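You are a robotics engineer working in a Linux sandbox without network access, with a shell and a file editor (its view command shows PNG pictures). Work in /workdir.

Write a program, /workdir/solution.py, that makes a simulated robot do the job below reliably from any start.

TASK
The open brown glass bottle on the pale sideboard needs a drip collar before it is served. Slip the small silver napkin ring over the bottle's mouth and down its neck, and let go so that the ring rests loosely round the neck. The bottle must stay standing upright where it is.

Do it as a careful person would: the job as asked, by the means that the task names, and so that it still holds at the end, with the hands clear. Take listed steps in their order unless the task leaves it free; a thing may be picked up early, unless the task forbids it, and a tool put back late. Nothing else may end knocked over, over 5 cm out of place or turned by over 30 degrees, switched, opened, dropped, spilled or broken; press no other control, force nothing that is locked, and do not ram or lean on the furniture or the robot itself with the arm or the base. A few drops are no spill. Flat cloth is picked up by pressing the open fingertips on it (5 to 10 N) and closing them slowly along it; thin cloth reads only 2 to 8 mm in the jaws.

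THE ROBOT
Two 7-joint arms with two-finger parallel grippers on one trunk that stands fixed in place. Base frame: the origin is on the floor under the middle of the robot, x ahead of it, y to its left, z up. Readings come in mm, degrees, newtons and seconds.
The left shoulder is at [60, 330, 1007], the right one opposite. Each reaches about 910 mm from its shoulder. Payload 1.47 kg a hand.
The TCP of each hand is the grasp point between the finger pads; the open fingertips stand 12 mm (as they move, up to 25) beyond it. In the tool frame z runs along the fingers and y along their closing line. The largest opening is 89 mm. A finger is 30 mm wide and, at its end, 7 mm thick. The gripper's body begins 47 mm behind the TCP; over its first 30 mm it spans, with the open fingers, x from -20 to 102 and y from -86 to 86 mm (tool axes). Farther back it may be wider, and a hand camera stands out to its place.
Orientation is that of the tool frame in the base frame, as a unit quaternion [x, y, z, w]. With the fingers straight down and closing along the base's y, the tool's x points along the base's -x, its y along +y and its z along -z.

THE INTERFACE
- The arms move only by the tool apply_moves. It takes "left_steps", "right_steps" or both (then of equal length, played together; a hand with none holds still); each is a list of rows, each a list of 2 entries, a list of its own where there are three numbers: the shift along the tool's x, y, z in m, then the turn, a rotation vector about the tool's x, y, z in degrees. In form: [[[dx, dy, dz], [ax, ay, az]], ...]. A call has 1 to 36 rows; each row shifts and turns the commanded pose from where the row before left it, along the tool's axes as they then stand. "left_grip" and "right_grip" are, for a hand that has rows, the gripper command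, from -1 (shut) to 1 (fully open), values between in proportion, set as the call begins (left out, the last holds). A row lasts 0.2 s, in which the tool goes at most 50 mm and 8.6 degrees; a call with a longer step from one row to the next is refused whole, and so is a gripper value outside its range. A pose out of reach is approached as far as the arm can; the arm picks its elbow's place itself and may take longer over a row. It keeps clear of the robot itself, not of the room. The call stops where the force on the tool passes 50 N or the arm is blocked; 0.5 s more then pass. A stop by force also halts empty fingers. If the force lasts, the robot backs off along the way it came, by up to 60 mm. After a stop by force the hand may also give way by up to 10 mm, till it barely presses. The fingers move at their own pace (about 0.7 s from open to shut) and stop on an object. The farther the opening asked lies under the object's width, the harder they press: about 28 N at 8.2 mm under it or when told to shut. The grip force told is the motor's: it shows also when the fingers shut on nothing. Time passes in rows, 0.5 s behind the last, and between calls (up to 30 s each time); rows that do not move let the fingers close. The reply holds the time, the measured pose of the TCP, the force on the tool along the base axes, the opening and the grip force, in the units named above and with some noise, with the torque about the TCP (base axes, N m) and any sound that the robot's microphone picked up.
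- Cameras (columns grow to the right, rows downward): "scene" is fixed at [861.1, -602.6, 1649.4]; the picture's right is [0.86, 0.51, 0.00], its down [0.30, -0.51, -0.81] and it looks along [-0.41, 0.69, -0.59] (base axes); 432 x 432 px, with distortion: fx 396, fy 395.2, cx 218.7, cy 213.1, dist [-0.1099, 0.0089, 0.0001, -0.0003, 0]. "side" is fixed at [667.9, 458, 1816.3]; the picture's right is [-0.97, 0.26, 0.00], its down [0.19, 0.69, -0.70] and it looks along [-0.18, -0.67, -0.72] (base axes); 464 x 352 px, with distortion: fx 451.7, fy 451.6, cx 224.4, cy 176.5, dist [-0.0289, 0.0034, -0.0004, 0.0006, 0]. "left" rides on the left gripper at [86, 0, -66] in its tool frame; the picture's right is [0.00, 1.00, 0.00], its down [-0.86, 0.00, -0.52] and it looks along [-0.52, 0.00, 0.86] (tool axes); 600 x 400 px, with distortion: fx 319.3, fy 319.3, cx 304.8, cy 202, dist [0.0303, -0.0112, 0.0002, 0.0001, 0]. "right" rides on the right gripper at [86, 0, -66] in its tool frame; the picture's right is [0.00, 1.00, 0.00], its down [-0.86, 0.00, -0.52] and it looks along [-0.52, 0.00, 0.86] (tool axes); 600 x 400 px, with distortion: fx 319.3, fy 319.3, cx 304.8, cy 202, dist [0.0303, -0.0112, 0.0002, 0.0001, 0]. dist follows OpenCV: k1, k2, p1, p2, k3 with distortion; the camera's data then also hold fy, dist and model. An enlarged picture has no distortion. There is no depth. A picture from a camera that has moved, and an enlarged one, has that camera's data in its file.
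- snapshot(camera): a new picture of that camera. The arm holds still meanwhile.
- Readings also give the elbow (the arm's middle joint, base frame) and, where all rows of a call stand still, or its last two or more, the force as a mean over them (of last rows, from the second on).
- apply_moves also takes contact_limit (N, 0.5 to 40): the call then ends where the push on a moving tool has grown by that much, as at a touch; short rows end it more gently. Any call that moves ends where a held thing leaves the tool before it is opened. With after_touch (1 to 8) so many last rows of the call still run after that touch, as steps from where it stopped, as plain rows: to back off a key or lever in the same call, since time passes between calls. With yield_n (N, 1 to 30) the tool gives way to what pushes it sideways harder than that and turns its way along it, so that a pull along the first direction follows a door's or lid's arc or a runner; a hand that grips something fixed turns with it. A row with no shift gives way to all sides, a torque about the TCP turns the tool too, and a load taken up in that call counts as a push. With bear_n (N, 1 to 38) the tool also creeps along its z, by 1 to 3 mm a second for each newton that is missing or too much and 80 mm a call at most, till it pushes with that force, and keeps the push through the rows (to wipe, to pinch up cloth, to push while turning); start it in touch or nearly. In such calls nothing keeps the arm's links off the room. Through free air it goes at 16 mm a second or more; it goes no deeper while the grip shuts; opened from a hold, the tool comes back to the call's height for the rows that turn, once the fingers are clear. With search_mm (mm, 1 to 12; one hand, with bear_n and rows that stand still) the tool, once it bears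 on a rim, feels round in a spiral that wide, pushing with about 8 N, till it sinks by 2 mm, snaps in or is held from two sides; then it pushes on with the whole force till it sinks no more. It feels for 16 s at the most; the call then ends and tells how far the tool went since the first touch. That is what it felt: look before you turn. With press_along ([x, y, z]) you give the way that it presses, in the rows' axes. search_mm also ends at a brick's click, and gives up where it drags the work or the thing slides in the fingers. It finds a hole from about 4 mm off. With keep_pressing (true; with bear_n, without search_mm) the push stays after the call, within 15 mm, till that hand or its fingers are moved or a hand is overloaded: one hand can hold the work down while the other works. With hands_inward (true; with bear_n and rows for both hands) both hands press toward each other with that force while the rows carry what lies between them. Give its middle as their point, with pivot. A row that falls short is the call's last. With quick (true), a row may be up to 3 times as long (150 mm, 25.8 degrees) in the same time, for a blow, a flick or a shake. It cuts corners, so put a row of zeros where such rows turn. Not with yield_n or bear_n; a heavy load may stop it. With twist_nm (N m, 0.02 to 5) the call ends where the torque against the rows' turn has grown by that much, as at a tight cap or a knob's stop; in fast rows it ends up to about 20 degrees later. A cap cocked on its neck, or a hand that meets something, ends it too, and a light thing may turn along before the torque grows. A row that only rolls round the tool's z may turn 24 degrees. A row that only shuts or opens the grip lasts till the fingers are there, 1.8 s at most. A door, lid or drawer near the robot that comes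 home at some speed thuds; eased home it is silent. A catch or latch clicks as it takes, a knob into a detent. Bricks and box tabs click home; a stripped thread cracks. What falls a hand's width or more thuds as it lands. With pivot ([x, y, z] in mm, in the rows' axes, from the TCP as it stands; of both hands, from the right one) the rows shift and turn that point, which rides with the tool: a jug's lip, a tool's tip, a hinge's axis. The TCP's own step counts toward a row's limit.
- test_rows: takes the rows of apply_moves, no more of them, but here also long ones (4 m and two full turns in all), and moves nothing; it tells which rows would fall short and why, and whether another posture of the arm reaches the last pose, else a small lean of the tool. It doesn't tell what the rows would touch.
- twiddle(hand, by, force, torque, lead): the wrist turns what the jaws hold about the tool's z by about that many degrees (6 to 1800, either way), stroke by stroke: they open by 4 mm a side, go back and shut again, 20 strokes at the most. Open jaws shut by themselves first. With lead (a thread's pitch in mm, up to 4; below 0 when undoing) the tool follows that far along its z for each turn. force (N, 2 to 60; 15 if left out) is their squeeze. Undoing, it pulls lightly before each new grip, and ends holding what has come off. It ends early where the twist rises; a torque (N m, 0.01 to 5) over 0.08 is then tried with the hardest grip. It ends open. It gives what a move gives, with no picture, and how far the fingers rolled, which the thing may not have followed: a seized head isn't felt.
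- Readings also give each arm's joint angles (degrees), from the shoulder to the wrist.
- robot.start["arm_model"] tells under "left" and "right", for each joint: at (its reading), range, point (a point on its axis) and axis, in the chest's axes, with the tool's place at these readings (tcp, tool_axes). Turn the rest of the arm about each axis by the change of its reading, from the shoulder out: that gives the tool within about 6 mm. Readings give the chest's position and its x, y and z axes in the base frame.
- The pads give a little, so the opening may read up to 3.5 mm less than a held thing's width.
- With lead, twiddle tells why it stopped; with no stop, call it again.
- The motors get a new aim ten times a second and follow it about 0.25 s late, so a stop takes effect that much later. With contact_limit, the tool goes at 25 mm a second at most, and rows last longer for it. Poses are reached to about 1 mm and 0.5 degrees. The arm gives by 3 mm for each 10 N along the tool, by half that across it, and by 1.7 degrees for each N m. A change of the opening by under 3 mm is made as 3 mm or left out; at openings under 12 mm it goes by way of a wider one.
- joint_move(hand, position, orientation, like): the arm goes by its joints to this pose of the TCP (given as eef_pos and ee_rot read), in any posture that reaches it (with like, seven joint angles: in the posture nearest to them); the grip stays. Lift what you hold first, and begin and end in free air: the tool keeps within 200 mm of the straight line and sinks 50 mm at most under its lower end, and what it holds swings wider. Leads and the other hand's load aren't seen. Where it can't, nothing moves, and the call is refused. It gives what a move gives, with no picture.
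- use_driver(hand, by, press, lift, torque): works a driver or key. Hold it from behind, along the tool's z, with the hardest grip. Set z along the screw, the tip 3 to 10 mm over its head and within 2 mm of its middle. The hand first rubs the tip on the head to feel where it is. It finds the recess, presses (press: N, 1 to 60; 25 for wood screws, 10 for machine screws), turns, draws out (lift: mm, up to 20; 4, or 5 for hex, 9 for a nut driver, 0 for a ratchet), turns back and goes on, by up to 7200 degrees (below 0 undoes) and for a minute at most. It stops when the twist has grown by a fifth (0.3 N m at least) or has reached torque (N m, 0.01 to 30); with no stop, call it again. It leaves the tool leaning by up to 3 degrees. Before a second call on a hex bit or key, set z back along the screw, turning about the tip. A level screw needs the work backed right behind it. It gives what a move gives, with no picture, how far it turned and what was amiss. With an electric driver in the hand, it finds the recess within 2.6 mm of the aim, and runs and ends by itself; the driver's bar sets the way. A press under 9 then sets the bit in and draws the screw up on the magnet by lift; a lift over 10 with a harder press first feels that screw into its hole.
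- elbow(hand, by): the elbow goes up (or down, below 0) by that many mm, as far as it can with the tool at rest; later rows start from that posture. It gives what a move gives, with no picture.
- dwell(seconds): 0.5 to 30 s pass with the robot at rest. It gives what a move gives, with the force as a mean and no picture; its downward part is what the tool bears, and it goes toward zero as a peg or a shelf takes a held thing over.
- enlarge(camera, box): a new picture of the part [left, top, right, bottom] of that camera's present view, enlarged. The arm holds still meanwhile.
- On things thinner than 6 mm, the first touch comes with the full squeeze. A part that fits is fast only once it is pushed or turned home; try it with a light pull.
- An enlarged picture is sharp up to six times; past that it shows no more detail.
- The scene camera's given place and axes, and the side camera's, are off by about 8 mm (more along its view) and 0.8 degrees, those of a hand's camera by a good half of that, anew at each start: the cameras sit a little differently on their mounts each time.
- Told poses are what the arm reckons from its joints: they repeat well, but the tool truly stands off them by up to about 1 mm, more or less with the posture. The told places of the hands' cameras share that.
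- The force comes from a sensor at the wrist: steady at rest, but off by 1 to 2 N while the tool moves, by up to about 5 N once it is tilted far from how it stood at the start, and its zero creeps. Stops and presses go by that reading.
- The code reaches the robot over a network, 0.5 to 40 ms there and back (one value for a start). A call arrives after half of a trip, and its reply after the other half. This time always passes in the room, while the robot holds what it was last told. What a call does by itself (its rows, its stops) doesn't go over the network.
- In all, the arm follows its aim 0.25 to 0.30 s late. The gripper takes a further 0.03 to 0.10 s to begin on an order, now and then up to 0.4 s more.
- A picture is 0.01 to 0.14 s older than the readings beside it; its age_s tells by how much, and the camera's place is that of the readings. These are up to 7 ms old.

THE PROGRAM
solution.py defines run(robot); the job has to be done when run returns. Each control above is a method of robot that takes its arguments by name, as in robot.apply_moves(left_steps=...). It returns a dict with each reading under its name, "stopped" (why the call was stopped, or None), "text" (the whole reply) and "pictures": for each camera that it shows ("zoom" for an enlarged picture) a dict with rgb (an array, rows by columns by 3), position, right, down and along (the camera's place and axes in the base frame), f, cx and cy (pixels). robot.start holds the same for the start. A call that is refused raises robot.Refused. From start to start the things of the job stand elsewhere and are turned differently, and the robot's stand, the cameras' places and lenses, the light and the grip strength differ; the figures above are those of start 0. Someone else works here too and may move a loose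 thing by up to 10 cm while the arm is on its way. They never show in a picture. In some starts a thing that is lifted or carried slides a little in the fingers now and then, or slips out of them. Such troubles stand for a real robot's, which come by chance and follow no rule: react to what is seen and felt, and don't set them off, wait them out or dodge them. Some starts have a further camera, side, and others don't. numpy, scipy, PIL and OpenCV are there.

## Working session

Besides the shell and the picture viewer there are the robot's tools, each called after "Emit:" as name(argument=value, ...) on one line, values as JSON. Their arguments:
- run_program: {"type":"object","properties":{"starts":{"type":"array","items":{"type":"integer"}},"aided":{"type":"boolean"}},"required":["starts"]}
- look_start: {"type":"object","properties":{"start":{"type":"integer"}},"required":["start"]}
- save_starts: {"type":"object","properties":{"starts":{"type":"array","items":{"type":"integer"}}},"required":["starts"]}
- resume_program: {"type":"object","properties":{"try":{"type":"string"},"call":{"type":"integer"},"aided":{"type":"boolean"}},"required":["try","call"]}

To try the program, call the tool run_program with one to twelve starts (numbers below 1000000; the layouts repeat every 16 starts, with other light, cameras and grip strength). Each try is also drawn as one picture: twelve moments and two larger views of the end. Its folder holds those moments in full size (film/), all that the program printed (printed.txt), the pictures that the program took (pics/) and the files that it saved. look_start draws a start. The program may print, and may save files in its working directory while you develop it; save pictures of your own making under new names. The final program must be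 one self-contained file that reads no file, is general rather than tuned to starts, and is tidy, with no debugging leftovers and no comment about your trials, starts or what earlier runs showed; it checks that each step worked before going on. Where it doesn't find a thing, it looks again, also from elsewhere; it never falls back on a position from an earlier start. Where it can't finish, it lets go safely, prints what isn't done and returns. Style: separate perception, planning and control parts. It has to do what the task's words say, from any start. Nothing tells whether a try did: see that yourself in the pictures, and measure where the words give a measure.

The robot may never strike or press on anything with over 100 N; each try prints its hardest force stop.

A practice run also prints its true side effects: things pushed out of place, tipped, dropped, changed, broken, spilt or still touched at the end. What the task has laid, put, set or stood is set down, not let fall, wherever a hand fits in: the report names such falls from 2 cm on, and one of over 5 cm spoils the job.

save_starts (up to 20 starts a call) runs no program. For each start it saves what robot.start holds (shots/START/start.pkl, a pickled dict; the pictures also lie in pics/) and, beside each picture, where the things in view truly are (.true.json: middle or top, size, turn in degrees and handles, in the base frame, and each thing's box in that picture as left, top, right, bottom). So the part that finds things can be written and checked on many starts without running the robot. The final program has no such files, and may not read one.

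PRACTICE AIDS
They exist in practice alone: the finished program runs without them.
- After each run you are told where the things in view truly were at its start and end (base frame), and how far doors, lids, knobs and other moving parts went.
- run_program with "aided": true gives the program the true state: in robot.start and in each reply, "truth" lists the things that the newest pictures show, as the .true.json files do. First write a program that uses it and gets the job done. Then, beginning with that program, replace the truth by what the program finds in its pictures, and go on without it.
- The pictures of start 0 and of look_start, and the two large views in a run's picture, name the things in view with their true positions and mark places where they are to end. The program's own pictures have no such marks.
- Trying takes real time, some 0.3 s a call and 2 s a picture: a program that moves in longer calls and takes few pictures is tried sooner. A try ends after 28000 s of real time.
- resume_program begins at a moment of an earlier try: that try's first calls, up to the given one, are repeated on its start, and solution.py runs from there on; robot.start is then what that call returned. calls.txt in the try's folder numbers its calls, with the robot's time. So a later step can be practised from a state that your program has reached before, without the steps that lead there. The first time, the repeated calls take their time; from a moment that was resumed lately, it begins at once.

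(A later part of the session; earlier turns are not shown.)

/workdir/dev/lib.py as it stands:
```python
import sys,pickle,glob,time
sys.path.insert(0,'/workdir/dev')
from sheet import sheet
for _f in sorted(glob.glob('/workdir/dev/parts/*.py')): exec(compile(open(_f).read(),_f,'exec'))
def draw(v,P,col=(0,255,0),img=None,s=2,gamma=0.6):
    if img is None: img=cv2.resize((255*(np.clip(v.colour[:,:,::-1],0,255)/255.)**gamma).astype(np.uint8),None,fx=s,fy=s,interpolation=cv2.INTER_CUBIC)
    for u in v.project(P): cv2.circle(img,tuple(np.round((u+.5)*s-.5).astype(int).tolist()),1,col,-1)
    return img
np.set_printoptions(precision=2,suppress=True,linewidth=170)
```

Emit:
run_program(starts=[96,97,98,99,100,101,102,103])

```text
start 96: the program ran to its end; ended at 57 s after 37 calls; force stops 0; side effects: none; picture: runs/023_start96/film.png
truly, at the start (base frame, mm): napkin ring middle [710.0, -160.0, 1033.0], turned -90.0 degrees; uncapped cider bottle middle [770.0, -20.0, 1115.0], turned -90.0 degrees
truly, at the end (base frame, mm): napkin ring middle [770.0, -20.0, 1179.0], turned -82.0 degrees; uncapped cider bottle middle [770.0, -20.0, 1115.0], turned -90.0 degrees
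truly, parts that move: white sideboard candle drawer slides from 0 (shut) to 296 (open) mm: 0 at the start, 0 to 0 on the way, 0 at the end; white sideboard napkin drawer slides from 0 (shut) to 296 (open) mm: 0 at the start, 0 to 0 on the way, 0 at the end
Done: the ring rests round the neck of the upright bottle.

start 97: the program ran to its end; ended at 59 s after 37 calls; force stops 0; side effects: none; picture: runs/023_start97/film.png
truly, at the start (base frame, mm): napkin ring middle [660.0, -110.0, 1033.0], turned -90.0 degrees; uncapped cider bottle middle [720.0, 30.0, 1115.0], turned -90.0 degrees
truly, at the end (base frame, mm): napkin ring middle [720.0, 30.0, 1178.0], turned -78.0 degrees; uncapped cider bottle middle [720.0, 30.0, 1115.0], turned -90.0 degrees; music disc middle [710.0, -280.0, 1021.0], turned 47.0 degrees; bud vase middle [770.0, 300.0, 1096.0], turned -90.0 degrees
truly, parts that move: white sideboard candle drawer slides from 0 (shut) to 296 (open) mm: 0 at the start, 0 to 0 on the way, 0 at the end; white sideboard napkin drawer slides from 0 (shut) to 296 (open) mm: 0 at the start, 0 to 0 on the way, 0 at the end
Done: the ring rests round the neck of the upright bottle.

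start 98: the program ran to its end; ended at 62 s after 41 calls; force stops 0; side effects: none; picture: runs/023_start98/film.png
truly, at the start (base frame, mm): napkin ring middle [660.0, -60.0, 1033.0], turned -90.0 degrees; uncapped cider bottle middle [720.0, 80.0, 1115.0], turned -90.0 degrees
truly, at the end (base frame, mm): napkin ring middle [720.0, 81.0, 1178.0], turned -88.0 degrees; uncapped cider bottle middle [720.0, 80.0, 1115.0], turned -90.0 degrees; music disc middle [710.0, -230.0, 1021.0], turned 47.0 degrees; bud vase middle [770.0, 350.0, 1096.0], turned -90.0 degrees
truly, parts that move: white sideboard candle drawer slides from 0 (shut) to 296 (open) mm: 0 at the start, 0 to 0 on the way, 0 at the end; white sideboard napkin drawer slides from 0 (shut) to 296 (open) mm: 0 at the start, 0 to 0 on the way, 0 at the end
Done: the ring rests round the neck of the upright bottle.

start 99: the program ran to its end; ended at 61 s after 41 calls; force stops 0; side effects: none; picture: runs/023_start99/film.png
truly, at the start (base frame, mm): napkin ring middle [660.0, -10.0, 1033.0], turned -90.0 degrees; uncapped cider bottle middle [720.0, 130.0, 1115.0], turned -90.0 degrees
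truly, at the end (base frame, mm): napkin ring middle [720.0, 131.0, 1179.0], turned -84.0 degrees; uncapped cider bottle middle [720.0, 130.0, 1115.0], turned -90.0 degrees; music disc middle [710.0, -180.0, 1021.0], turned 47.0 degrees; bud vase middle [770.0, 400.0, 1096.0], turned -90.0 degrees
truly, parts that move: white sideboard candle drawer slides from 0 (shut) to 296 (open) mm: 0 at the start, 0 to 0 on the way, 0 at the end; white sideboard napkin drawer slides from 0 (shut) to 296 (open) mm: 0 at the start, 0 to 0 on the way, 0 at the end
Done: the ring rests round the neck of the upright bottle.

start 100: the program ran to its end; ended at 59 s after 39 calls; force stops 0; side effects: none; picture: runs/023_start100/film.png
truly, at the start (base frame, mm): napkin ring middle [660.0, -160.0, 1033.0], turned -90.0 degrees; uncapped cider bottle middle [720.0, -20.0, 1115.0], turned -90.0 degrees
truly, at the end (base frame, mm): napkin ring middle [720.0, -21.0, 1179.0], turned -85.0 degrees; uncapped cider bottle middle [720.0, -20.0, 1115.0], turned -90.0 degrees; music disc middle [710.0, -330.0, 1021.0], turned 47.0 degrees; bud vase middle [770.0, 250.0, 1096.0], turned -90.0 degrees
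truly, parts that move: white sideboard candle drawer slides from 0 (shut) to 296 (open) mm: 0 at the start, 0 to 0 on the way, 0 at the end; white sideboard napkin drawer slides from 0 (shut) to 296 (open) mm: 0 at the start, 0 to 0 on the way, 0 at the end
Done: the ring rests round the neck of the upright bottle.

start 101: the program ran to its end; ended at 62 s after 39 calls; force stops 0; side effects: none; picture: runs/023_start101/film.png
truly, at the start (base frame, mm): napkin ring middle [710.0, -60.0, 1033.0], turned -90.0 degrees; uncapped cider bottle middle [770.0, 80.0, 1115.0], turned -90.0 degrees
truly, at the end (base frame, mm): napkin ring middle [769.0, 80.0, 1178.0], turned -75.0 degrees; uncapped cider bottle middle [770.0, 80.0, 1115.0], turned -90.0 degrees
truly, parts that move: white sideboard candle drawer slides from 0 (shut) to 296 (open) mm: 0 at the start, 0 to 0 on the way, 0 at the end; white sideboard napkin drawer slides from 0 (shut) to 296 (open) mm: 0 at the start, 0 to 0 on the way, 0 at the end
Done: the ring rests round the neck of the upright bottle.

start 102: the program ran to its end; ended at 60 s after 37 calls; force stops 0; side effects: none; picture: runs/023_start102/film.png
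truly, at the start (base frame, mm): napkin ring middle [710.0, -210.0, 1033.0], turned -90.0 degrees; uncapped cider bottle middle [770.0, -70.0, 1115.0], turned -90.0 degrees
truly, at the end (base frame, mm): napkin ring middle [770.0, -70.0, 1179.0], turned -81.0 degrees; uncapped cider bottle middle [770.0, -70.0, 1115.0], turned -90.0 degrees
truly, parts that move: white sideboard candle drawer slides from 0 (shut) to 296 (open) mm: 0 at the start, 0 to 0 on the way, 0 at the end; white sideboard napkin drawer slides from 0 (shut) to 296 (open) mm: 0 at the start, 0 to 0 on the way, 0 at the end
Done: the ring rests round the neck of the upright bottle.

start 103: the program ran to its end; ended at 55 s after 37 calls; force stops 0; side effects: none; picture: runs/023_start103/film.png
truly, at the start (base frame, mm): napkin ring middle [560.0, -210.0, 1033.0], turned -90.0 degrees; uncapped cider bottle middle [620.0, -70.0, 1115.0], turned -90.0 degrees
truly, at the end (base frame, mm): napkin ring middle [620.0, -70.0, 1178.0], turned -77.0 degrees; uncapped cider bottle middle [620.0, -70.0, 1115.0], turned -90.0 degrees; bud vase middle [670.0, 200.0, 1096.0], turned -90.0 degrees; music disc middle [610.0, -380.0, 1021.0], turned 47.0 degrees; serving tray middle [670.0, 200.0, 1032.0], turned -90.0 degrees; white sideboard candle drawer middle [587.0, -315.0, 934.0], slid to 0.0 (shut 0.0, open 296.0); white sideboard napkin drawer middle [587.0, 175.0, 934.0], slid to 0.0 (shut 0.0, open 296.0)
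truly, parts that move: white sideboard napkin drawer slides from 0 (shut) to 296 (open) mm: 0 at the start, 0 to 0 on the way, 0 at the end; white sideboard candle drawer slides from 0 (shut) to 296 (open) mm: 0 at the start, 0 to 0 on the way, 0 at the end
Done: the ring rests round the neck of the upright bottle.
```

Emit:
run_program(starts=[104,105,106,107,108,109,110,111])

```text
start 104: the program ran to its end; ended at 58 s after 39 calls; force stops 0; side effects: none; picture: runs/024_start104/film.png
truly, at the start (base frame, mm): napkin ring middle [660.0, -60.0, 1033.0], turned -90.0 degrees; uncapped cider bottle middle [720.0, 80.0, 1115.0], turned -90.0 degrees
truly, at the end (base frame, mm): napkin ring middle [720.0, 80.0, 1179.0], turned -79.0 degrees; uncapped cider bottle middle [720.0, 80.0, 1115.0], turned -90.0 degrees; music disc middle [710.0, -230.0, 1021.0], turned 47.0 degrees; bud vase middle [770.0, 350.0, 1096.0], turned -90.0 degrees
truly, parts that move: white sideboard candle drawer slides from 0 (shut) to 296 (open) mm: 0 at the start, 0 to 0 on the way, 0 at the end; white sideboard napkin drawer slides from 0 (shut) to 296 (open) mm: 0 at the start, 0 to 0 on the way, 0 at the end
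Done: the ring rests round the neck of the upright bottle.

start 105: the program ran to its end; ended at 89 s after 61 calls; force stops 0; side effects: none; picture: runs/024_start105/film.png
truly, at the start (base frame, mm): napkin ring middle [610.0, -110.0, 1033.0], turned -90.0 degrees; uncapped cider bottle middle [670.0, 30.0, 1115.0], turned -90.0 degrees
truly, at the end (base frame, mm): napkin ring middle [669.0, 30.0, 1179.0], turned -97.0 degrees; uncapped cider bottle middle [670.0, 30.0, 1115.0], turned -90.0 degrees; music disc middle [660.0, -280.0, 1021.0], turned 47.0 degrees; bud vase middle [720.0, 300.0, 1096.0], turned -90.0 degrees; serving tray middle [720.0, 300.0, 1032.0], turned -90.0 degrees; white sideboard napkin drawer middle [637.0, 275.0, 934.0], slid to 0.0 (shut 0.0, open 296.0); white sideboard candle drawer middle [637.0, -215.0, 934.0], slid to 0.0 (shut 0.0, open 296.0)
truly, parts that move: white sideboard napkin drawer slides from 0 (shut) to 296 (open) mm: 0 at the start, 0 to 0 on the way, 0 at the end; white sideboard candle drawer slides from 0 (shut) to 296 (open) mm: 0 at the start, 0 to 0 on the way, 0 at the end
Looking again: the ring slipped out of the fingers.
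Done: the ring rests round the neck of the upright bottle.

start 106: the program ran to its end; ended at 61 s after 39 calls; force stops 0; side effects: none; picture: runs/024_start106/film.png
truly, at the start (base frame, mm): napkin ring middle [660.0, -110.0, 1033.0], turned -90.0 degrees; uncapped cider bottle middle [720.0, 30.0, 1115.0], turned -90.0 degrees
truly, at the end (base frame, mm): napkin ring middle [720.0, 30.0, 1179.0], turned -79.0 degrees; uncapped cider bottle middle [720.0, 30.0, 1115.0], turned -90.0 degrees; music disc middle [710.0, -280.0, 1021.0], turned 47.0 degrees; bud vase middle [770.0, 300.0, 1096.0], turned -90.0 degrees
truly, parts that move: white sideboard candle drawer slides from 0 (shut) to 296 (open) mm: 0 at the start, 0 to 0 on the way, 0 at the end; white sideboard napkin drawer slides from 0 (shut) to 296 (open) mm: 0 at the start, 0 to 0 on the way, 0 at the end
Done: the ring rests round the neck of the upright bottle.

start 107: the program ran to its end; ended at 57 s after 39 calls; force stops 0; side effects: none; picture: runs/024_start107/film.png
truly, at the start (base frame, mm): napkin ring middle [610.0, -160.0, 1033.0], turned -90.0 degrees; uncapped cider bottle middle [670.0, -20.0, 1115.0], turned -90.0 degrees
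truly, at the end (base frame, mm): napkin ring middle [670.0, -20.0, 1179.0], turned -82.0 degrees; uncapped cider bottle middle [670.0, -20.0, 1115.0], turned -90.0 degrees; bud vase middle [720.0, 250.0, 1096.0], turned -90.0 degrees; music disc middle [660.0, -330.0, 1021.0], turned 47.0 degrees; serving tray middle [720.0, 250.0, 1032.0], turned -90.0 degrees; white sideboard candle drawer middle [637.0, -265.0, 934.0], slid to 0.0 (shut 0.0, open 296.0); white sideboard napkin drawer middle [637.0, 225.0, 934.0], slid to 0.0 (shut 0.0, open 296.0)
truly, parts that move: white sideboard napkin drawer slides from 0 (shut) to 296 (open) mm: 0 at the start, 0 to 0 on the way, 0 at the end; white sideboard candle drawer slides from 0 (shut) to 296 (open) mm: 0 at the start, 0 to 0 on the way, 0 at the end
Done: the ring rests round the neck of the upright bottle.

start 108: the program ran to its end; ended at 59 s after 39 calls; force stops 0; side effects: none; picture: runs/024_start108/film.png
truly, at the start (base frame, mm): napkin ring middle [710.0, -160.0, 1033.0], turned -90.0 degrees; uncapped cider bottle middle [770.0, -20.0, 1115.0], turned -90.0 degrees
truly, at the end (base frame, mm): napkin ring middle [769.0, -20.0, 1178.0], turned -90.0 degrees; uncapped cider bottle middle [770.0, -20.0, 1115.0], turned -90.0 degrees
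truly, parts that move: white sideboard candle drawer slides from 0 (shut) to 296 (open) mm: 0 at the start, 0 to 0 on the way, 0 at the end; white sideboard napkin drawer slides from 0 (shut) to 296 (open) mm: 0 at the start, 0 to 0 on the way, 0 at the end
Done: the ring rests round the neck of the upright bottle.

start 109: the program ran to its end; ended at 62 s after 39 calls; force stops 0; side effects: none; picture: runs/024_start109/film.png
truly, at the start (base frame, mm): napkin ring middle [660.0, -60.0, 1033.0], turned -90.0 degrees; uncapped cider bottle middle [720.0, 80.0, 1115.0], turned -90.0 degrees
truly, at the end (base frame, mm): napkin ring middle [720.0, 80.0, 1179.0], turned -80.0 degrees; uncapped cider bottle middle [720.0, 80.0, 1115.0], turned -90.0 degrees; music disc middle [710.0, -230.0, 1021.0], turned 47.0 degrees; bud vase middle [770.0, 350.0, 1096.0], turned -90.0 degrees
truly, parts that move: white sideboard candle drawer slides from 0 (shut) to 296 (open) mm: 0 at the start, 0 to 0 on the way, 0 at the end; white sideboard napkin drawer slides from 0 (shut) to 296 (open) mm: 0 at the start, 0 to 0 on the way, 0 at the end
Done: the ring rests round the neck of the upright bottle.

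start 110: the program ran to its end; ended at 60 s after 43 calls; force stops 0; side effects: none; picture: runs/024_start110/film.png
truly, at the start (base frame, mm): napkin ring middle [610.0, -160.0, 1033.0], turned -90.0 degrees; uncapped cider bottle middle [670.0, -20.0, 1115.0], turned -90.0 degrees
truly, at the end (base frame, mm): napkin ring middle [670.0, -20.0, 1178.0], turned -86.0 degrees; uncapped cider bottle middle [670.0, -20.0, 1115.0], turned -90.0 degrees; bud vase middle [720.0, 250.0, 1096.0], turned -90.0 degrees; music disc middle [660.0, -330.0, 1021.0], turned 47.0 degrees; serving tray middle [720.0, 250.0, 1032.0], turned -90.0 degrees; white sideboard candle drawer middle [637.0, -265.0, 934.0], slid to 0.0 (shut 0.0, open 296.0); white sideboard napkin drawer middle [637.0, 225.0, 934.0], slid to 0.0 (shut 0.0, open 296.0)
truly, parts that move: white sideboard napkin drawer slides from 0 (shut) to 296 (open) mm: 0 at the start, 0 to 0 on the way, 0 at the end; white sideboard candle drawer slides from 0 (shut) to 296 (open) mm: 0 at the start, 0 to 0 on the way, 0 at the end
Done: the ring rests round the neck of the upright bottle.

start 111: the program ran to its end; ended at 57 s after 37 calls; force stops 0; side effects: none; picture: runs/024_start111/film.png
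truly, at the start (base frame, mm): napkin ring middle [610.0, -10.0, 1033.0], turned -90.0 degrees; uncapped cider bottle middle [670.0, 130.0, 1115.0], turned -90.0 degrees
truly, at the end (base frame, mm): napkin ring middle [669.0, 131.0, 1179.0], turned -79.0 degrees; uncapped cider bottle middle [670.0, 130.0, 1115.0], turned -90.0 degrees; music disc middle [660.0, -180.0, 1021.0], turned 47.0 degrees; bud vase middle [720.0, 400.0, 1096.0], turned -90.0 degrees; serving tray middle [720.0, 400.0, 1032.0], turned -90.0 degrees
truly, parts that move: white sideboard candle drawer slides from 0 (shut) to 296 (open) mm: 0 at the start, 0 to 0 on the way, 0 at the end; white sideboard napkin drawer slides from 0 (shut) to 296 (open) mm: 0 at the start, 0 to 0 on the way, 0 at the end
Done: the ring rests round the neck of the upright bottle.
```

View /workdir/runs/023_start99/film.png

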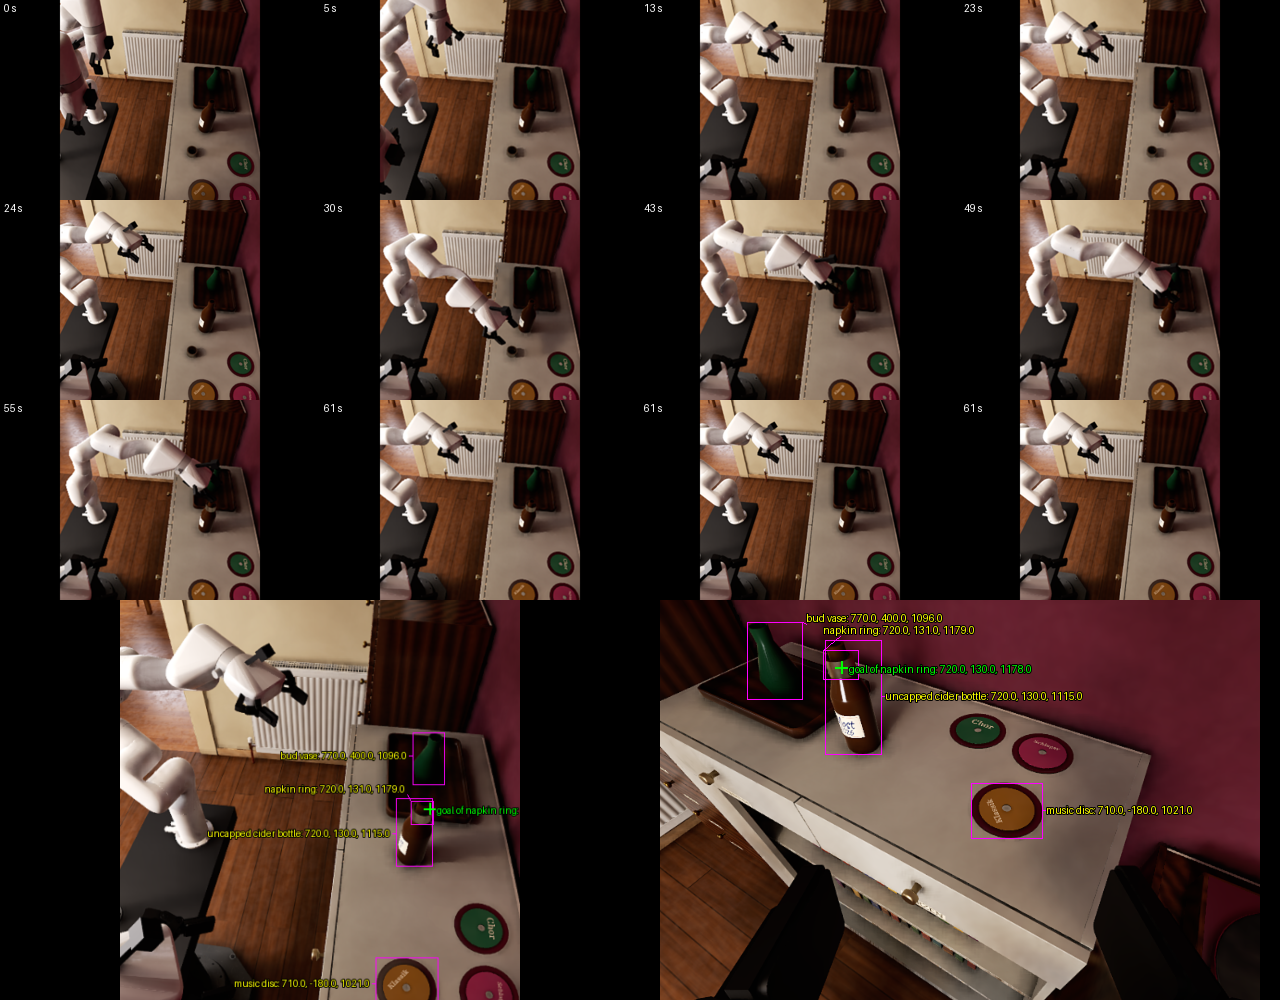

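Emit:
run_program(starts=[5003,17234,28441,39058,41767,56120,63389,77702,84915,90126,123457,234566])

```text
start 5003: the program ran to its end; ended at 55 s after 37 calls; force stops 0; side effects: none; picture: runs/025_start5003/film.png
truly, at the start (base frame, mm): napkin ring middle [610.0, -160.0, 1033.0], turned -90.0 degrees; uncapped cider bottle middle [670.0, -20.0, 1115.0], turned -90.0 degrees
truly, at the end (base frame, mm): napkin ring middle [669.0, -20.0, 1178.0], turned -90.0 degrees; uncapped cider bottle middle [670.0, -20.0, 1115.0], turned -90.0 degrees; bud vase middle [720.0, 250.0, 1096.0], turned -90.0 degrees; music disc middle [660.0, -330.0, 1021.0], turned 47.0 degrees; serving tray middle [720.0, 250.0, 1032.0], turned -90.0 degrees; white sideboard candle drawer middle [637.0, -265.0, 934.0], slid to 0.0 (shut 0.0, open 296.0); white sideboard napkin drawer middle [637.0, 225.0, 934.0], slid to 0.0 (shut 0.0, open 296.0)
truly, parts that move: white sideboard napkin drawer slides from 0 (shut) to 296 (open) mm: 0 at the start, 0 to 0 on the way, 0 at the end; white sideboard candle drawer slides from 0 (shut) to 296 (open) mm: 0 at the start, 0 to 0 on the way, 0 at the end
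Done: the ring rests round the neck of the upright bottle.

start 17234: the program ran to its end; ended at 60 s after 39 calls; force stops 0; side effects: none; picture: runs/025_start17234/film.png
truly, at the start (base frame, mm): napkin ring middle [660.0, -60.0, 1033.0], turned -90.0 degrees; uncapped cider bottle middle [720.0, 80.0, 1115.0], turned -90.0 degrees
truly, at the end (base frame, mm): napkin ring middle [719.0, 80.0, 1179.0], turned -80.0 degrees; uncapped cider bottle middle [720.0, 80.0, 1115.0], turned -90.0 degrees; music disc middle [710.0, -230.0, 1021.0], turned 47.0 degrees; bud vase middle [770.0, 350.0, 1096.0], turned -90.0 degrees
truly, parts that move: white sideboard candle drawer slides from 0 (shut) to 296 (open) mm: 0 at the start, 0 to 0 on the way, 0 at the end; white sideboard napkin drawer slides from 0 (shut) to 296 (open) mm: 0 at the start, 0 to 0 on the way, 0 at the end
Done: the ring rests round the neck of the upright bottle.

start 28441: the program ran to its end; ended at 104 s after 74 calls; force stops 0; side effects: none; picture: runs/025_start28441/film.png
truly, at the start (base frame, mm): napkin ring middle [610.0, -110.0, 1033.0], turned -90.0 degrees; uncapped cider bottle middle [670.0, 30.0, 1115.0], turned -90.0 degrees
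truly, at the end (base frame, mm): napkin ring middle [669.0, 29.0, 1179.0], turned -82.0 degrees; uncapped cider bottle middle [670.0, 30.0, 1115.0], turned -90.0 degrees; music disc middle [660.0, -280.0, 1021.0], turned 47.0 degrees; bud vase middle [720.0, 300.0, 1096.0], turned -90.0 degrees; serving tray middle [720.0, 300.0, 1032.0], turned -90.0 degrees; white sideboard napkin drawer middle [637.0, 275.0, 934.0], slid to 0.0 (shut 0.0, open 296.0); white sideboard candle drawer middle [637.0, -215.0, 934.0], slid to 0.0 (shut 0.0, open 296.0)
truly, parts that move: white sideboard napkin drawer slides from 0 (shut) to 296 (open) mm: 0 at the start, 0 to 0 on the way, 0 at the end; white sideboard candle drawer slides from 0 (shut) to 296 (open) mm: 0 at the start, 0 to 0 on the way, 0 at the end
Looking again: the bottle is no longer where it was.
Done: the ring rests round the neck of the upright bottle.

start 39058: the program ran to its end; ended at 134 s after 88 calls; force stops 0; side effects: none; picture: runs/025_start39058/film.png
truly, at the start (base frame, mm): napkin ring middle [660.0, -60.0, 1033.0], turned -90.0 degrees; uncapped cider bottle middle [720.0, 80.0, 1115.0], turned -90.0 degrees
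truly, at the end (base frame, mm): napkin ring middle [720.0, 80.0, 1179.0], turned -80.0 degrees; uncapped cider bottle middle [720.0, 80.0, 1115.0], turned -90.0 degrees; music disc middle [710.0, -230.0, 1021.0], turned 47.0 degrees; bud vase middle [770.0, 350.0, 1096.0], turned -90.0 degrees
truly, parts that move: white sideboard candle drawer slides from 0 (shut) to 296 (open) mm: 0 at the start, 0 to 0 on the way, 0 at the end; white sideboard napkin drawer slides from 0 (shut) to 296 (open) mm: 0 at the start, 0 to 0 on the way, 0 at the end
Looking again: the ring slipped out of the fingers.
Done: the ring rests round the neck of the upright bottle.

start 41767: the program ran to its end; ended at 55 s after 39 calls; force stops 0; side effects: none; picture: runs/025_start41767/film.png
truly, at the start (base frame, mm): napkin ring middle [560.0, -210.0, 1033.0], turned -90.0 degrees; uncapped cider bottle middle [620.0, -70.0, 1115.0], turned -90.0 degrees; bud vase middle [670.0, 200.0, 1096.0], turned -90.0 degrees; serving tray middle [670.0, 200.0, 1032.0], turned -90.0 degrees; white sideboard napkin drawer middle [587.0, 175.0, 934.0], slid to 0.0 (shut 0.0, open 296.0)
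truly, at the end (base frame, mm): napkin ring middle [619.0, -70.0, 1179.0], turned -81.0 degrees; uncapped cider bottle middle [620.0, -70.0, 1115.0], turned -90.0 degrees; bud vase middle [670.0, 200.0, 1096.0], turned -90.0 degrees; music disc middle [610.0, -380.0, 1021.0], turned 47.0 degrees; serving tray middle [670.0, 200.0, 1032.0], turned -90.0 degrees; white sideboard candle drawer middle [587.0, -315.0, 934.0], slid to 0.0 (shut 0.0, open 296.0); white sideboard napkin drawer middle [587.0, 175.0, 934.0], slid to 0.0 (shut 0.0, open 296.0)
truly, parts that move: white sideboard napkin drawer slides from 0 (shut) to 296 (open) mm: 0 at the start, 0 to 0 on the way, 0 at the end; white sideboard candle drawer slides from 0 (shut) to 296 (open) mm: 0 at the start, 0 to 0 on the way, 0 at the end
Done: the ring rests round the neck of the upright bottle.

start 56120: the program ran to its end; ended at 59 s after 39 calls; force stops 0; side effects: none; picture: runs/025_start56120/film.png
truly, at the start (base frame, mm): napkin ring middle [660.0, -60.0, 1033.0], turned -90.0 degrees; uncapped cider bottle middle [720.0, 80.0, 1115.0], turned -90.0 degrees
truly, at the end (base frame, mm): napkin ring middle [720.0, 80.0, 1178.0], turned -75.0 degrees; uncapped cider bottle middle [720.0, 80.0, 1115.0], turned -90.0 degrees; music disc middle [710.0, -230.0, 1021.0], turned 47.0 degrees; bud vase middle [770.0, 350.0, 1096.0], turned -90.0 degrees
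truly, parts that move: white sideboard candle drawer slides from 0 (shut) to 296 (open) mm: 0 at the start, 0 to 0 on the way, 0 at the end; white sideboard napkin drawer slides from 0 (shut) to 296 (open) mm: 0 at the start, 0 to 0 on the way, 0 at the end
Done: the ring rests round the neck of the upright bottle.

start 63389: the program ran to its end; ended at 57 s after 39 calls; force stops 0; side effects: none; picture: runs/025_start63389/film.png
truly, at the start (base frame, mm): napkin ring middle [660.0, -60.0, 1033.0], turned -90.0 degrees; uncapped cider bottle middle [720.0, 80.0, 1115.0], turned -90.0 degrees
truly, at the end (base frame, mm): napkin ring middle [720.0, 80.0, 1179.0], turned -81.0 degrees; uncapped cider bottle middle [720.0, 80.0, 1115.0], turned -90.0 degrees; music disc middle [710.0, -230.0, 1021.0], turned 47.0 degrees; bud vase middle [770.0, 350.0, 1096.0], turned -90.0 degrees
truly, parts that move: white sideboard candle drawer slides from 0 (shut) to 296 (open) mm: 0 at the start, 0 to 0 on the way, 0 at the end; white sideboard napkin drawer slides from 0 (shut) to 296 (open) mm: 0 at the start, 0 to 0 on the way, 0 at the end
Done: the ring rests round the neck of the upright bottle.

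start 77702: the program ran to its end; ended at 60 s after 39 calls; force stops 0; side effects: none; picture: runs/025_start77702/film.png
truly, at the start (base frame, mm): napkin ring middle [710.0, -210.0, 1033.0], turned -90.0 degrees; uncapped cider bottle middle [770.0, -70.0, 1115.0], turned -90.0 degrees
truly, at the end (base frame, mm): napkin ring middle [770.0, -71.0, 1179.0], turned -82.0 degrees; uncapped cider bottle middle [770.0, -70.0, 1115.0], turned -90.0 degrees
truly, parts that move: white sideboard candle drawer slides from 0 (shut) to 296 (open) mm: 0 at the start, 0 to 0 on the way, 0 at the end; white sideboard napkin drawer slides from 0 (shut) to 296 (open) mm: 0 at the start, 0 to 0 on the way, 0 at the end
Done: the ring rests round the neck of the upright bottle.

start 84915: the program ran to its end; ended at 58 s after 39 calls; force stops 0; side effects: none; picture: runs/025_start84915/film.png
truly, at the start (base frame, mm): napkin ring middle [660.0, -10.0, 1033.0], turned -90.0 degrees; uncapped cider bottle middle [720.0, 130.0, 1115.0], turned -90.0 degrees
truly, at the end (base frame, mm): napkin ring middle [720.0, 130.0, 1179.0], turned -80.0 degrees; uncapped cider bottle middle [720.0, 130.0, 1115.0], turned -90.0 degrees; music disc middle [710.0, -180.0, 1021.0], turned 47.0 degrees; bud vase middle [770.0, 400.0, 1096.0], turned -90.0 degrees
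truly, parts that move: white sideboard candle drawer slides from 0 (shut) to 296 (open) mm: 0 at the start, 0 to 0 on the way, 0 at the end; white sideboard napkin drawer slides from 0 (shut) to 296 (open) mm: 0 at the start, 0 to 0 on the way, 0 at the end
Done: the ring rests round the neck of the upright bottle.

start 90126: the program ran to its end; ended at 57 s after 37 calls; force stops 0; side effects: none; picture: runs/025_start90126/film.png
truly, at the start (base frame, mm): napkin ring middle [610.0, -160.0, 1033.0], turned -90.0 degrees; uncapped cider bottle middle [670.0, -20.0, 1115.0], turned -90.0 degrees
truly, at the end (base frame, mm): napkin ring middle [669.0, -20.0, 1179.0], turned -83.0 degrees; uncapped cider bottle middle [670.0, -20.0, 1115.0], turned -90.0 degrees; bud vase middle [720.0, 250.0, 1096.0], turned -90.0 degrees; music disc middle [660.0, -330.0, 1021.0], turned 47.0 degrees; serving tray middle [720.0, 250.0, 1032.0], turned -90.0 degrees; white sideboard candle drawer middle [637.0, -265.0, 934.0], slid to 0.0 (shut 0.0, open 296.0); white sideboard napkin drawer middle [637.0, 225.0, 934.0], slid to 0.0 (shut 0.0, open 296.0)
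truly, parts that move: white sideboard napkin drawer slides from 0 (shut) to 296 (open) mm: 0 at the start, 0 to 0 on the way, 0 at the end; white sideboard candle drawer slides from 0 (shut) to 296 (open) mm: 0 at the start, 0 to 0 on the way, 0 at the end
Done: the ring rests round the neck of the upright bottle.

start 123457: the program ran to its end; ended at 94 s after 63 calls; force stops 0; side effects: none; picture: runs/025_start123457/film.png
truly, at the start (base frame, mm): napkin ring middle [660.0, -110.0, 1033.0], turned -90.0 degrees; uncapped cider bottle middle [720.0, 30.0, 1115.0], turned -90.0 degrees
truly, at the end (base frame, mm): napkin ring middle [719.0, 30.0, 1178.0], turned -105.0 degrees; uncapped cider bottle middle [720.0, 30.0, 1115.0], turned -90.0 degrees; music disc middle [710.0, -280.0, 1021.0], turned 47.0 degrees; bud vase middle [770.0, 300.0, 1096.0], turned -90.0 degrees
truly, parts that move: white sideboard candle drawer slides from 0 (shut) to 296 (open) mm: 0 at the start, 0 to 0 on the way, 0 at the end; white sideboard napkin drawer slides from 0 (shut) to 296 (open) mm: 0 at the start, 0 to 0 on the way, 0 at the end
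Looking again: the ring slipped out of the fingers.
Done: the ring rests round the neck of the upright bottle.

start 234566: the program ran to its end; ended at 58 s after 37 calls; force stops 0; side effects: none; picture: runs/025_start234566/film.png
truly, at the start (base frame, mm): napkin ring middle [710.0, -210.0, 1033.0], turned -90.0 degrees; uncapped cider bottle middle [770.0, -70.0, 1115.0], turned -90.0 degrees
truly, at the end (base frame, mm): napkin ring middle [770.0, -71.0, 1179.0], turned -82.0 degrees; uncapped cider bottle middle [770.0, -70.0, 1115.0], turned -90.0 degrees
truly, parts that move: white sideboard candle drawer slides from 0 (shut) to 296 (open) mm: 0 at the start, 0 to 0 on the way, 0 at the end; white sideboard napkin drawer slides from 0 (shut) to 296 (open) mm: 0 at the start, 0 to 0 on the way, 0 at the end
Done: the ring rests round the neck of the upright bottle.
```

```bash
cd /workdir && cut -c1-170 runs/025_start28441/calls.txt | sed -n 1,80p; ls runs/025_start28441/pics | grep png | tr '\n' ' '; echo; cat dev/fits.py | head -60
```

```text
1 1.6 s apply_moves
2 3.2 s apply_moves
3 5.4 s apply_moves
4 7.5 s apply_moves
5 10.3 s apply_moves
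6 13.1 s apply_moves
7 13.1 s snapshot
8 13.2 s snapshot
9 15.9 s enlarge
10 21.4 s enlarge
11 21.9 s snapshot
12 22.1 s test_rows
13 23.8 s apply_moves
14 23.9 s snapshot
15 24.0 s enlarge
16 26.6 s apply_moves
17 26.6 s enlarge
18 29.9 s apply_moves
19 29.9 s enlarge
20 33.1 s apply_moves
21 33.1 s enlarge
22 35.2 s apply_moves
23 36.6 s apply_moves
24 36.6 s test_rows
25 40.0 s apply_moves
26 40.0 s snapshot
27 42.0 s apply_moves
28 42.0 s snapshot
29 43.2 s apply_moves
30 45.8 s apply_moves
31 46.8 s apply_moves
32 46.8 s snapshot
33 48.0 s enlarge
34 48.2 s test_rows
35 50.9 s apply_moves
36 53.1 s apply_moves
37 54.1 s apply_moves
38 56.6 s apply_moves
39 57.6 s apply_moves
40 59.8 s apply_moves
41 60.8 s apply_moves
42 60.8 s snapshot
43 60.8 s snapshot
44 63.5 s enlarge
45 68.9 s enlarge
46 69.4 s snapshot
47 69.6 s test_rows
48 71.4 s apply_moves
49 71.4 s snapshot
50 71.5 s enlarge
51 74.2 s apply_moves
52 74.2 s enlarge
53 77.4 s apply_moves
54 77.4 s enlarge
55 80.7 s apply_moves
56 80.7 s enlarge
57 82.2 s apply_moves
58 83.6 s apply_moves
59 83.6 s test_rows
60 87.0 s apply_moves
61 87.0 s snapshot
62 89.1 s apply_moves
63 89.2 s snapshot
64 90.5 s apply_moves
65 90.5 s snapshot
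66 94.1 s apply_moves
67 95.4 s apply_moves
68 97.0 s apply_moves
69 98.0 s apply_moves
70 100.7 s apply_moves
71 100.8 s snapshot
72 100.8 s snapshot
73 103.4 s enlarge
74 103.6 s snapshot
000_left.png 000_right.png 000_scene.png 000_side.png 009_left.png 010_right.png 011_zoom.png 012_zoom.png 014_scene.png 017_right.png 018_zoom.png 020_zoom.png 023_zoom.png 025_zoom.png 031_right.png 034_right.png 038_left.png 039_zoom.png 051_left.png 052_right.png 053_zoom.png 054_zoom.png 056_scene.png 059_right.png 060_zoom.png 062_zoom.png 065_zoom.png 067_zoom.png 073_right.png 076_right.png 078_right.png 086_left.png 087_right.png 088_zoom.png 089_scene.png 
exec(open('/workdir/dev/show.py').read().split("if __name__")[0])
ims=[]
for a in sys.argv[1:]:
    run,*ns=a.split(':'); L=load(run)
    for n in ns:
        l=L[int(n)]; v=view_of(l)
        f=[f for k,f in l.get('fits',[]) if f and 'ring' in k]
        if f: ims.append(crop(l,v,RING,Pose(*f[-1]),size=300,mm=55))
        else: ims.append(cv2.resize(raw(l)[:,:,::-1],(300,300)))
sheet(ims,'/tmp/s.png',4,300,300)
```

View /workdir/runs/025_start28441/film.png

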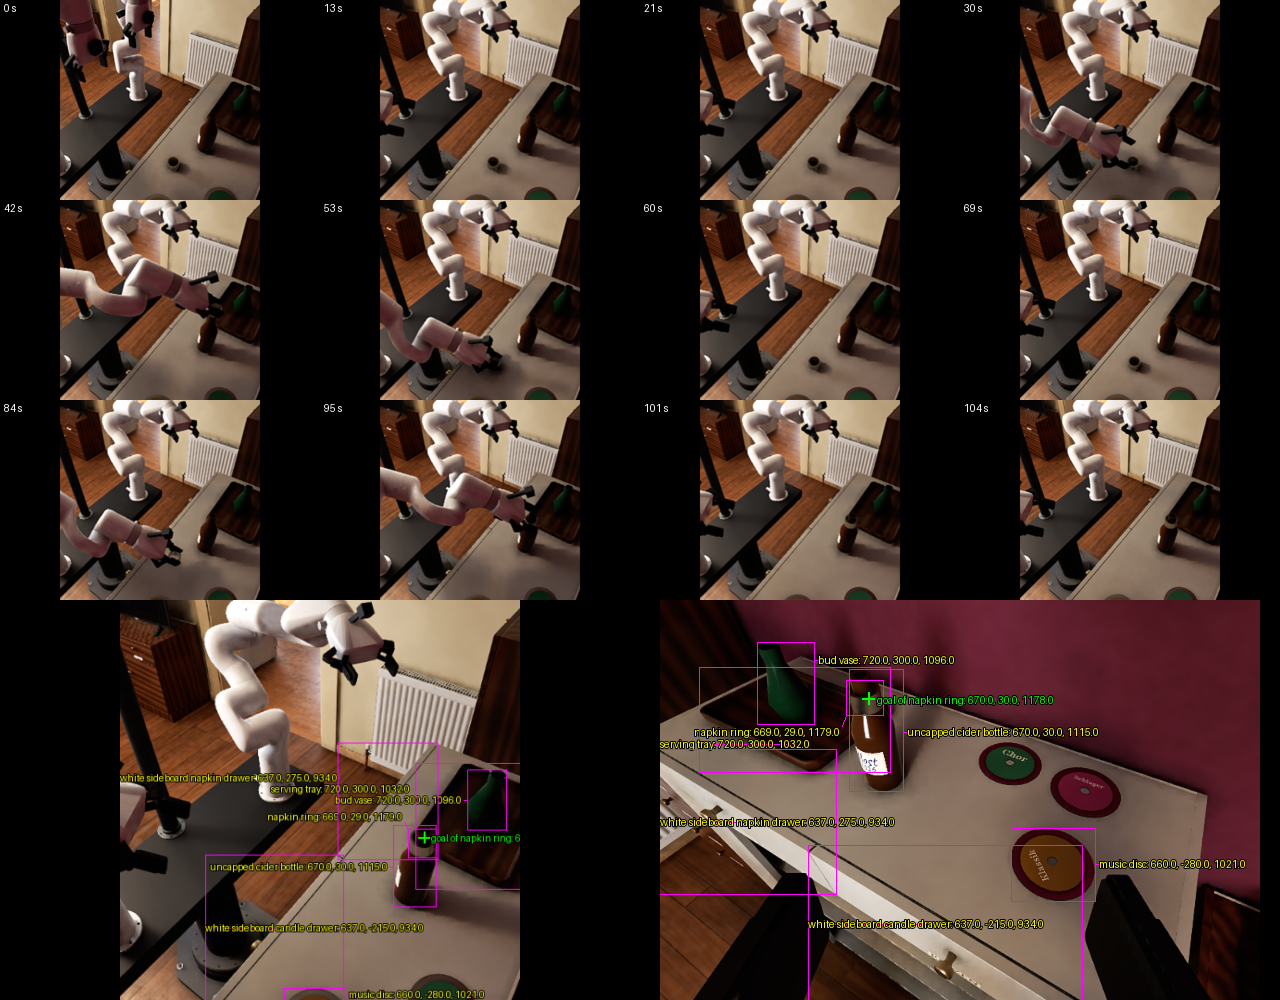

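```bash
cd /workdir && python3 - <<'E'
import cv2,numpy as np
d='runs/025_start28441/pics/'
ims=[cv2.imread(d+n+'_right.png') for n in ('031','034','073','076')]
cv2.imwrite('/tmp/s.png',np.vstack([np.hstack(ims[:2]),np.hstack(ims[2:])]))
E
cat runs/025_start28441/pics/034_right.json; ls runs/025_start28441
```

```text
{"position": [657.6, 22.2, 1359.8], "right": [0.5126, -0.8587, 0.0004], "down": [-0.7511, -0.4486, -0.4844], "along": [0.4161, 0.248, -0.8748], "f": 319.3, "cx": 304.8, "cy": 202.0, "fy": 319.3, "dist": [0.0303, -0.0112, 0.0002, 0.0001, 0], "model": "radial", "age_s": 0.107}calls.txt
film
film.png
pics
printed.txt
solution.py
```

View /tmp/s.png

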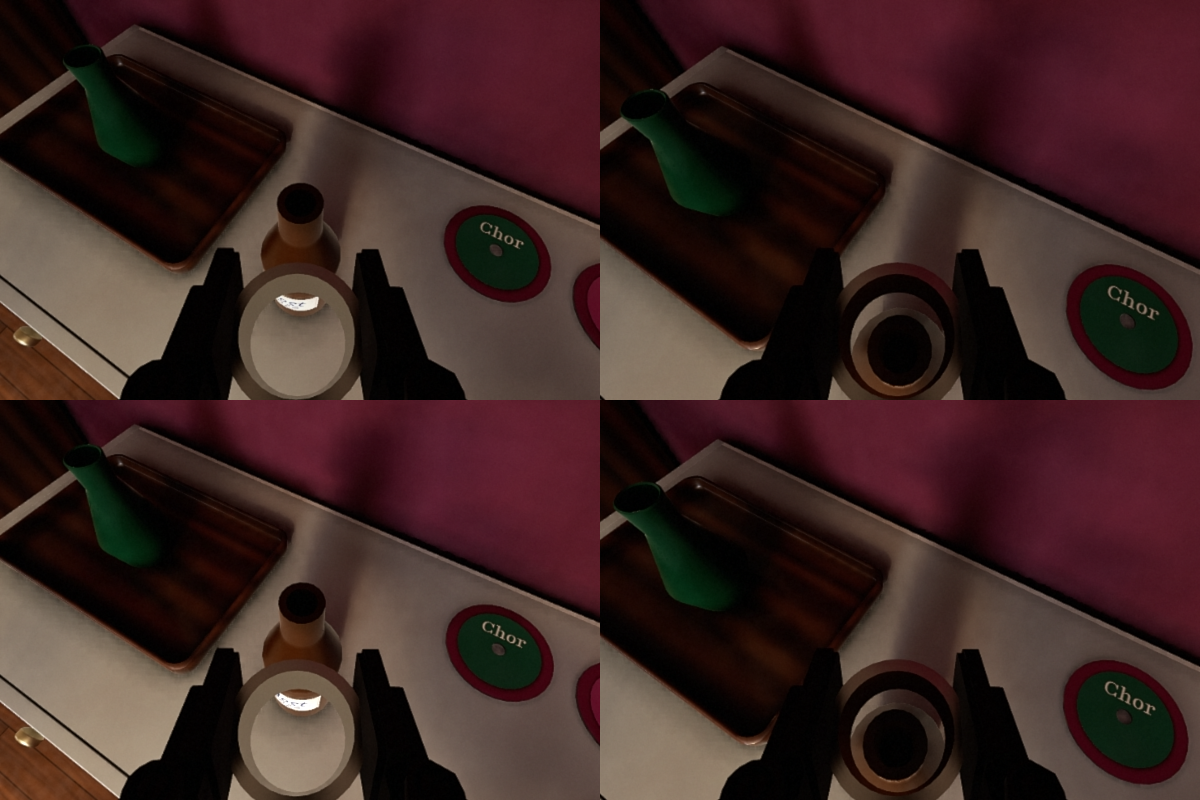

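Emit:
save_starts(starts=[28441])

```text
shots/28441: start.pkl, pics/000_scene.true.json, pics/000_right.true.json, pics/000_left.true.json, pics/000_side.true.json
```

```bash
cd /workdir && cat dev/show.py | head -80; cat dev/build.sh; ls runs | sed 's/_start.*//' | uniq -c | tail -30
```

```text
exec(open('/workdir/dev/lib.py').read())
def load(run): return pickle.load(open(f'/workdir/runs/{run}/log.pkl','rb'))
def view_of(l):
    v=View(l['pic'])
    if 'eye' in l:
        v.eye=l['eye']; v.usable=np.unpackbits(l['usable'])[:v.usable.size].reshape(v.usable.shape)
        if l['tool']: v.tool=Tool(*l['tool'])
    return v
def raw(l):
    p=l['pic']; K=np.array([[p['f'],0,p['cx']],[0,p.get('fy',p['f']),p['cy']],[0,0,1]])
    return cv2.undistort(p['rgb'],K,np.array(p.get('dist',np.zeros(5)),float))
def truth_ring(l):
    t=l['truth']['napkin ring']; return Pose(np.array(t['centre']),UP if abs(t['tilt']-90)>45 else heading(t['yaw']+90))
def crop(l,v,shape,pose,size=400,mm=45,gamma=0.6):
    P,T=shape.outline(pose,v.eye); s=v.shows(P); P,T=P[s],T[s]; o,m=v.nearest_edges(P,v.normals(P,T),1.0)
    c=v.project(pose.centre); h=mm*v.focal[0]/((pose.centre-v.eye)@v.axes[2]); k=size/2/h
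    M=np.array([[k,0,size/2-k*c[0]],[0,k,size/2-k*c[1]]]); im=cv2.warpAffine((255*(raw(l)[:,:,::-1]/255.)**gamma).astype(np.uint8),M,(size,size),flags=cv2.INTER_CUBIC)
    for u,mi in zip(v.project(P),m): cv2.circle(im,tuple(np.round(M@[*u,1]).astype(int).tolist()),1,(0,255,0) if mi>0.4 else (0,0,255),-1)
    cv2.putText(im,f'{pose.support:.2f} g{v.grain:.2f}',(4,14),0,0.5,(0,255,255),1); return im
if __name__=='__main__':
    ims=[]
    for a in sys.argv[1:]:
        run,*ns=a.split(':'); L=load(run)
        for n in ns:
            l=L[int(n)]; v=view_of(l); r=truth_ring(l)
            f=locate(v,RING,grid(r.centre,(10,10,4),(2,2,2)),[r.axis],2,(3,3,3,4,4,4))[0]; ims.append(crop(l,v,RING,f))
    sheet(ims,'/tmp/s.png',4,400,400)
#!/bin/bash
cd /workdir
if [ "$1" = final ]; then cat dev/parts/*.py > solution.py; else cat dev/parts/*.py dev/recorder.py $1 > solution.py; fi
python3 -m py_compile solution.py && wc -l solution.py
      1 002
     12 003
      1 004
      1 005
      5 006
      2 007
     12 008
      6 009
      4 010
      2 011
      2 012
      2 013
      2 014
      2 015
      2 016
      1 017
      6 018
      1 019
      1 020
      2 021
      1 022
      8 023
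      8 024
     12 025
```

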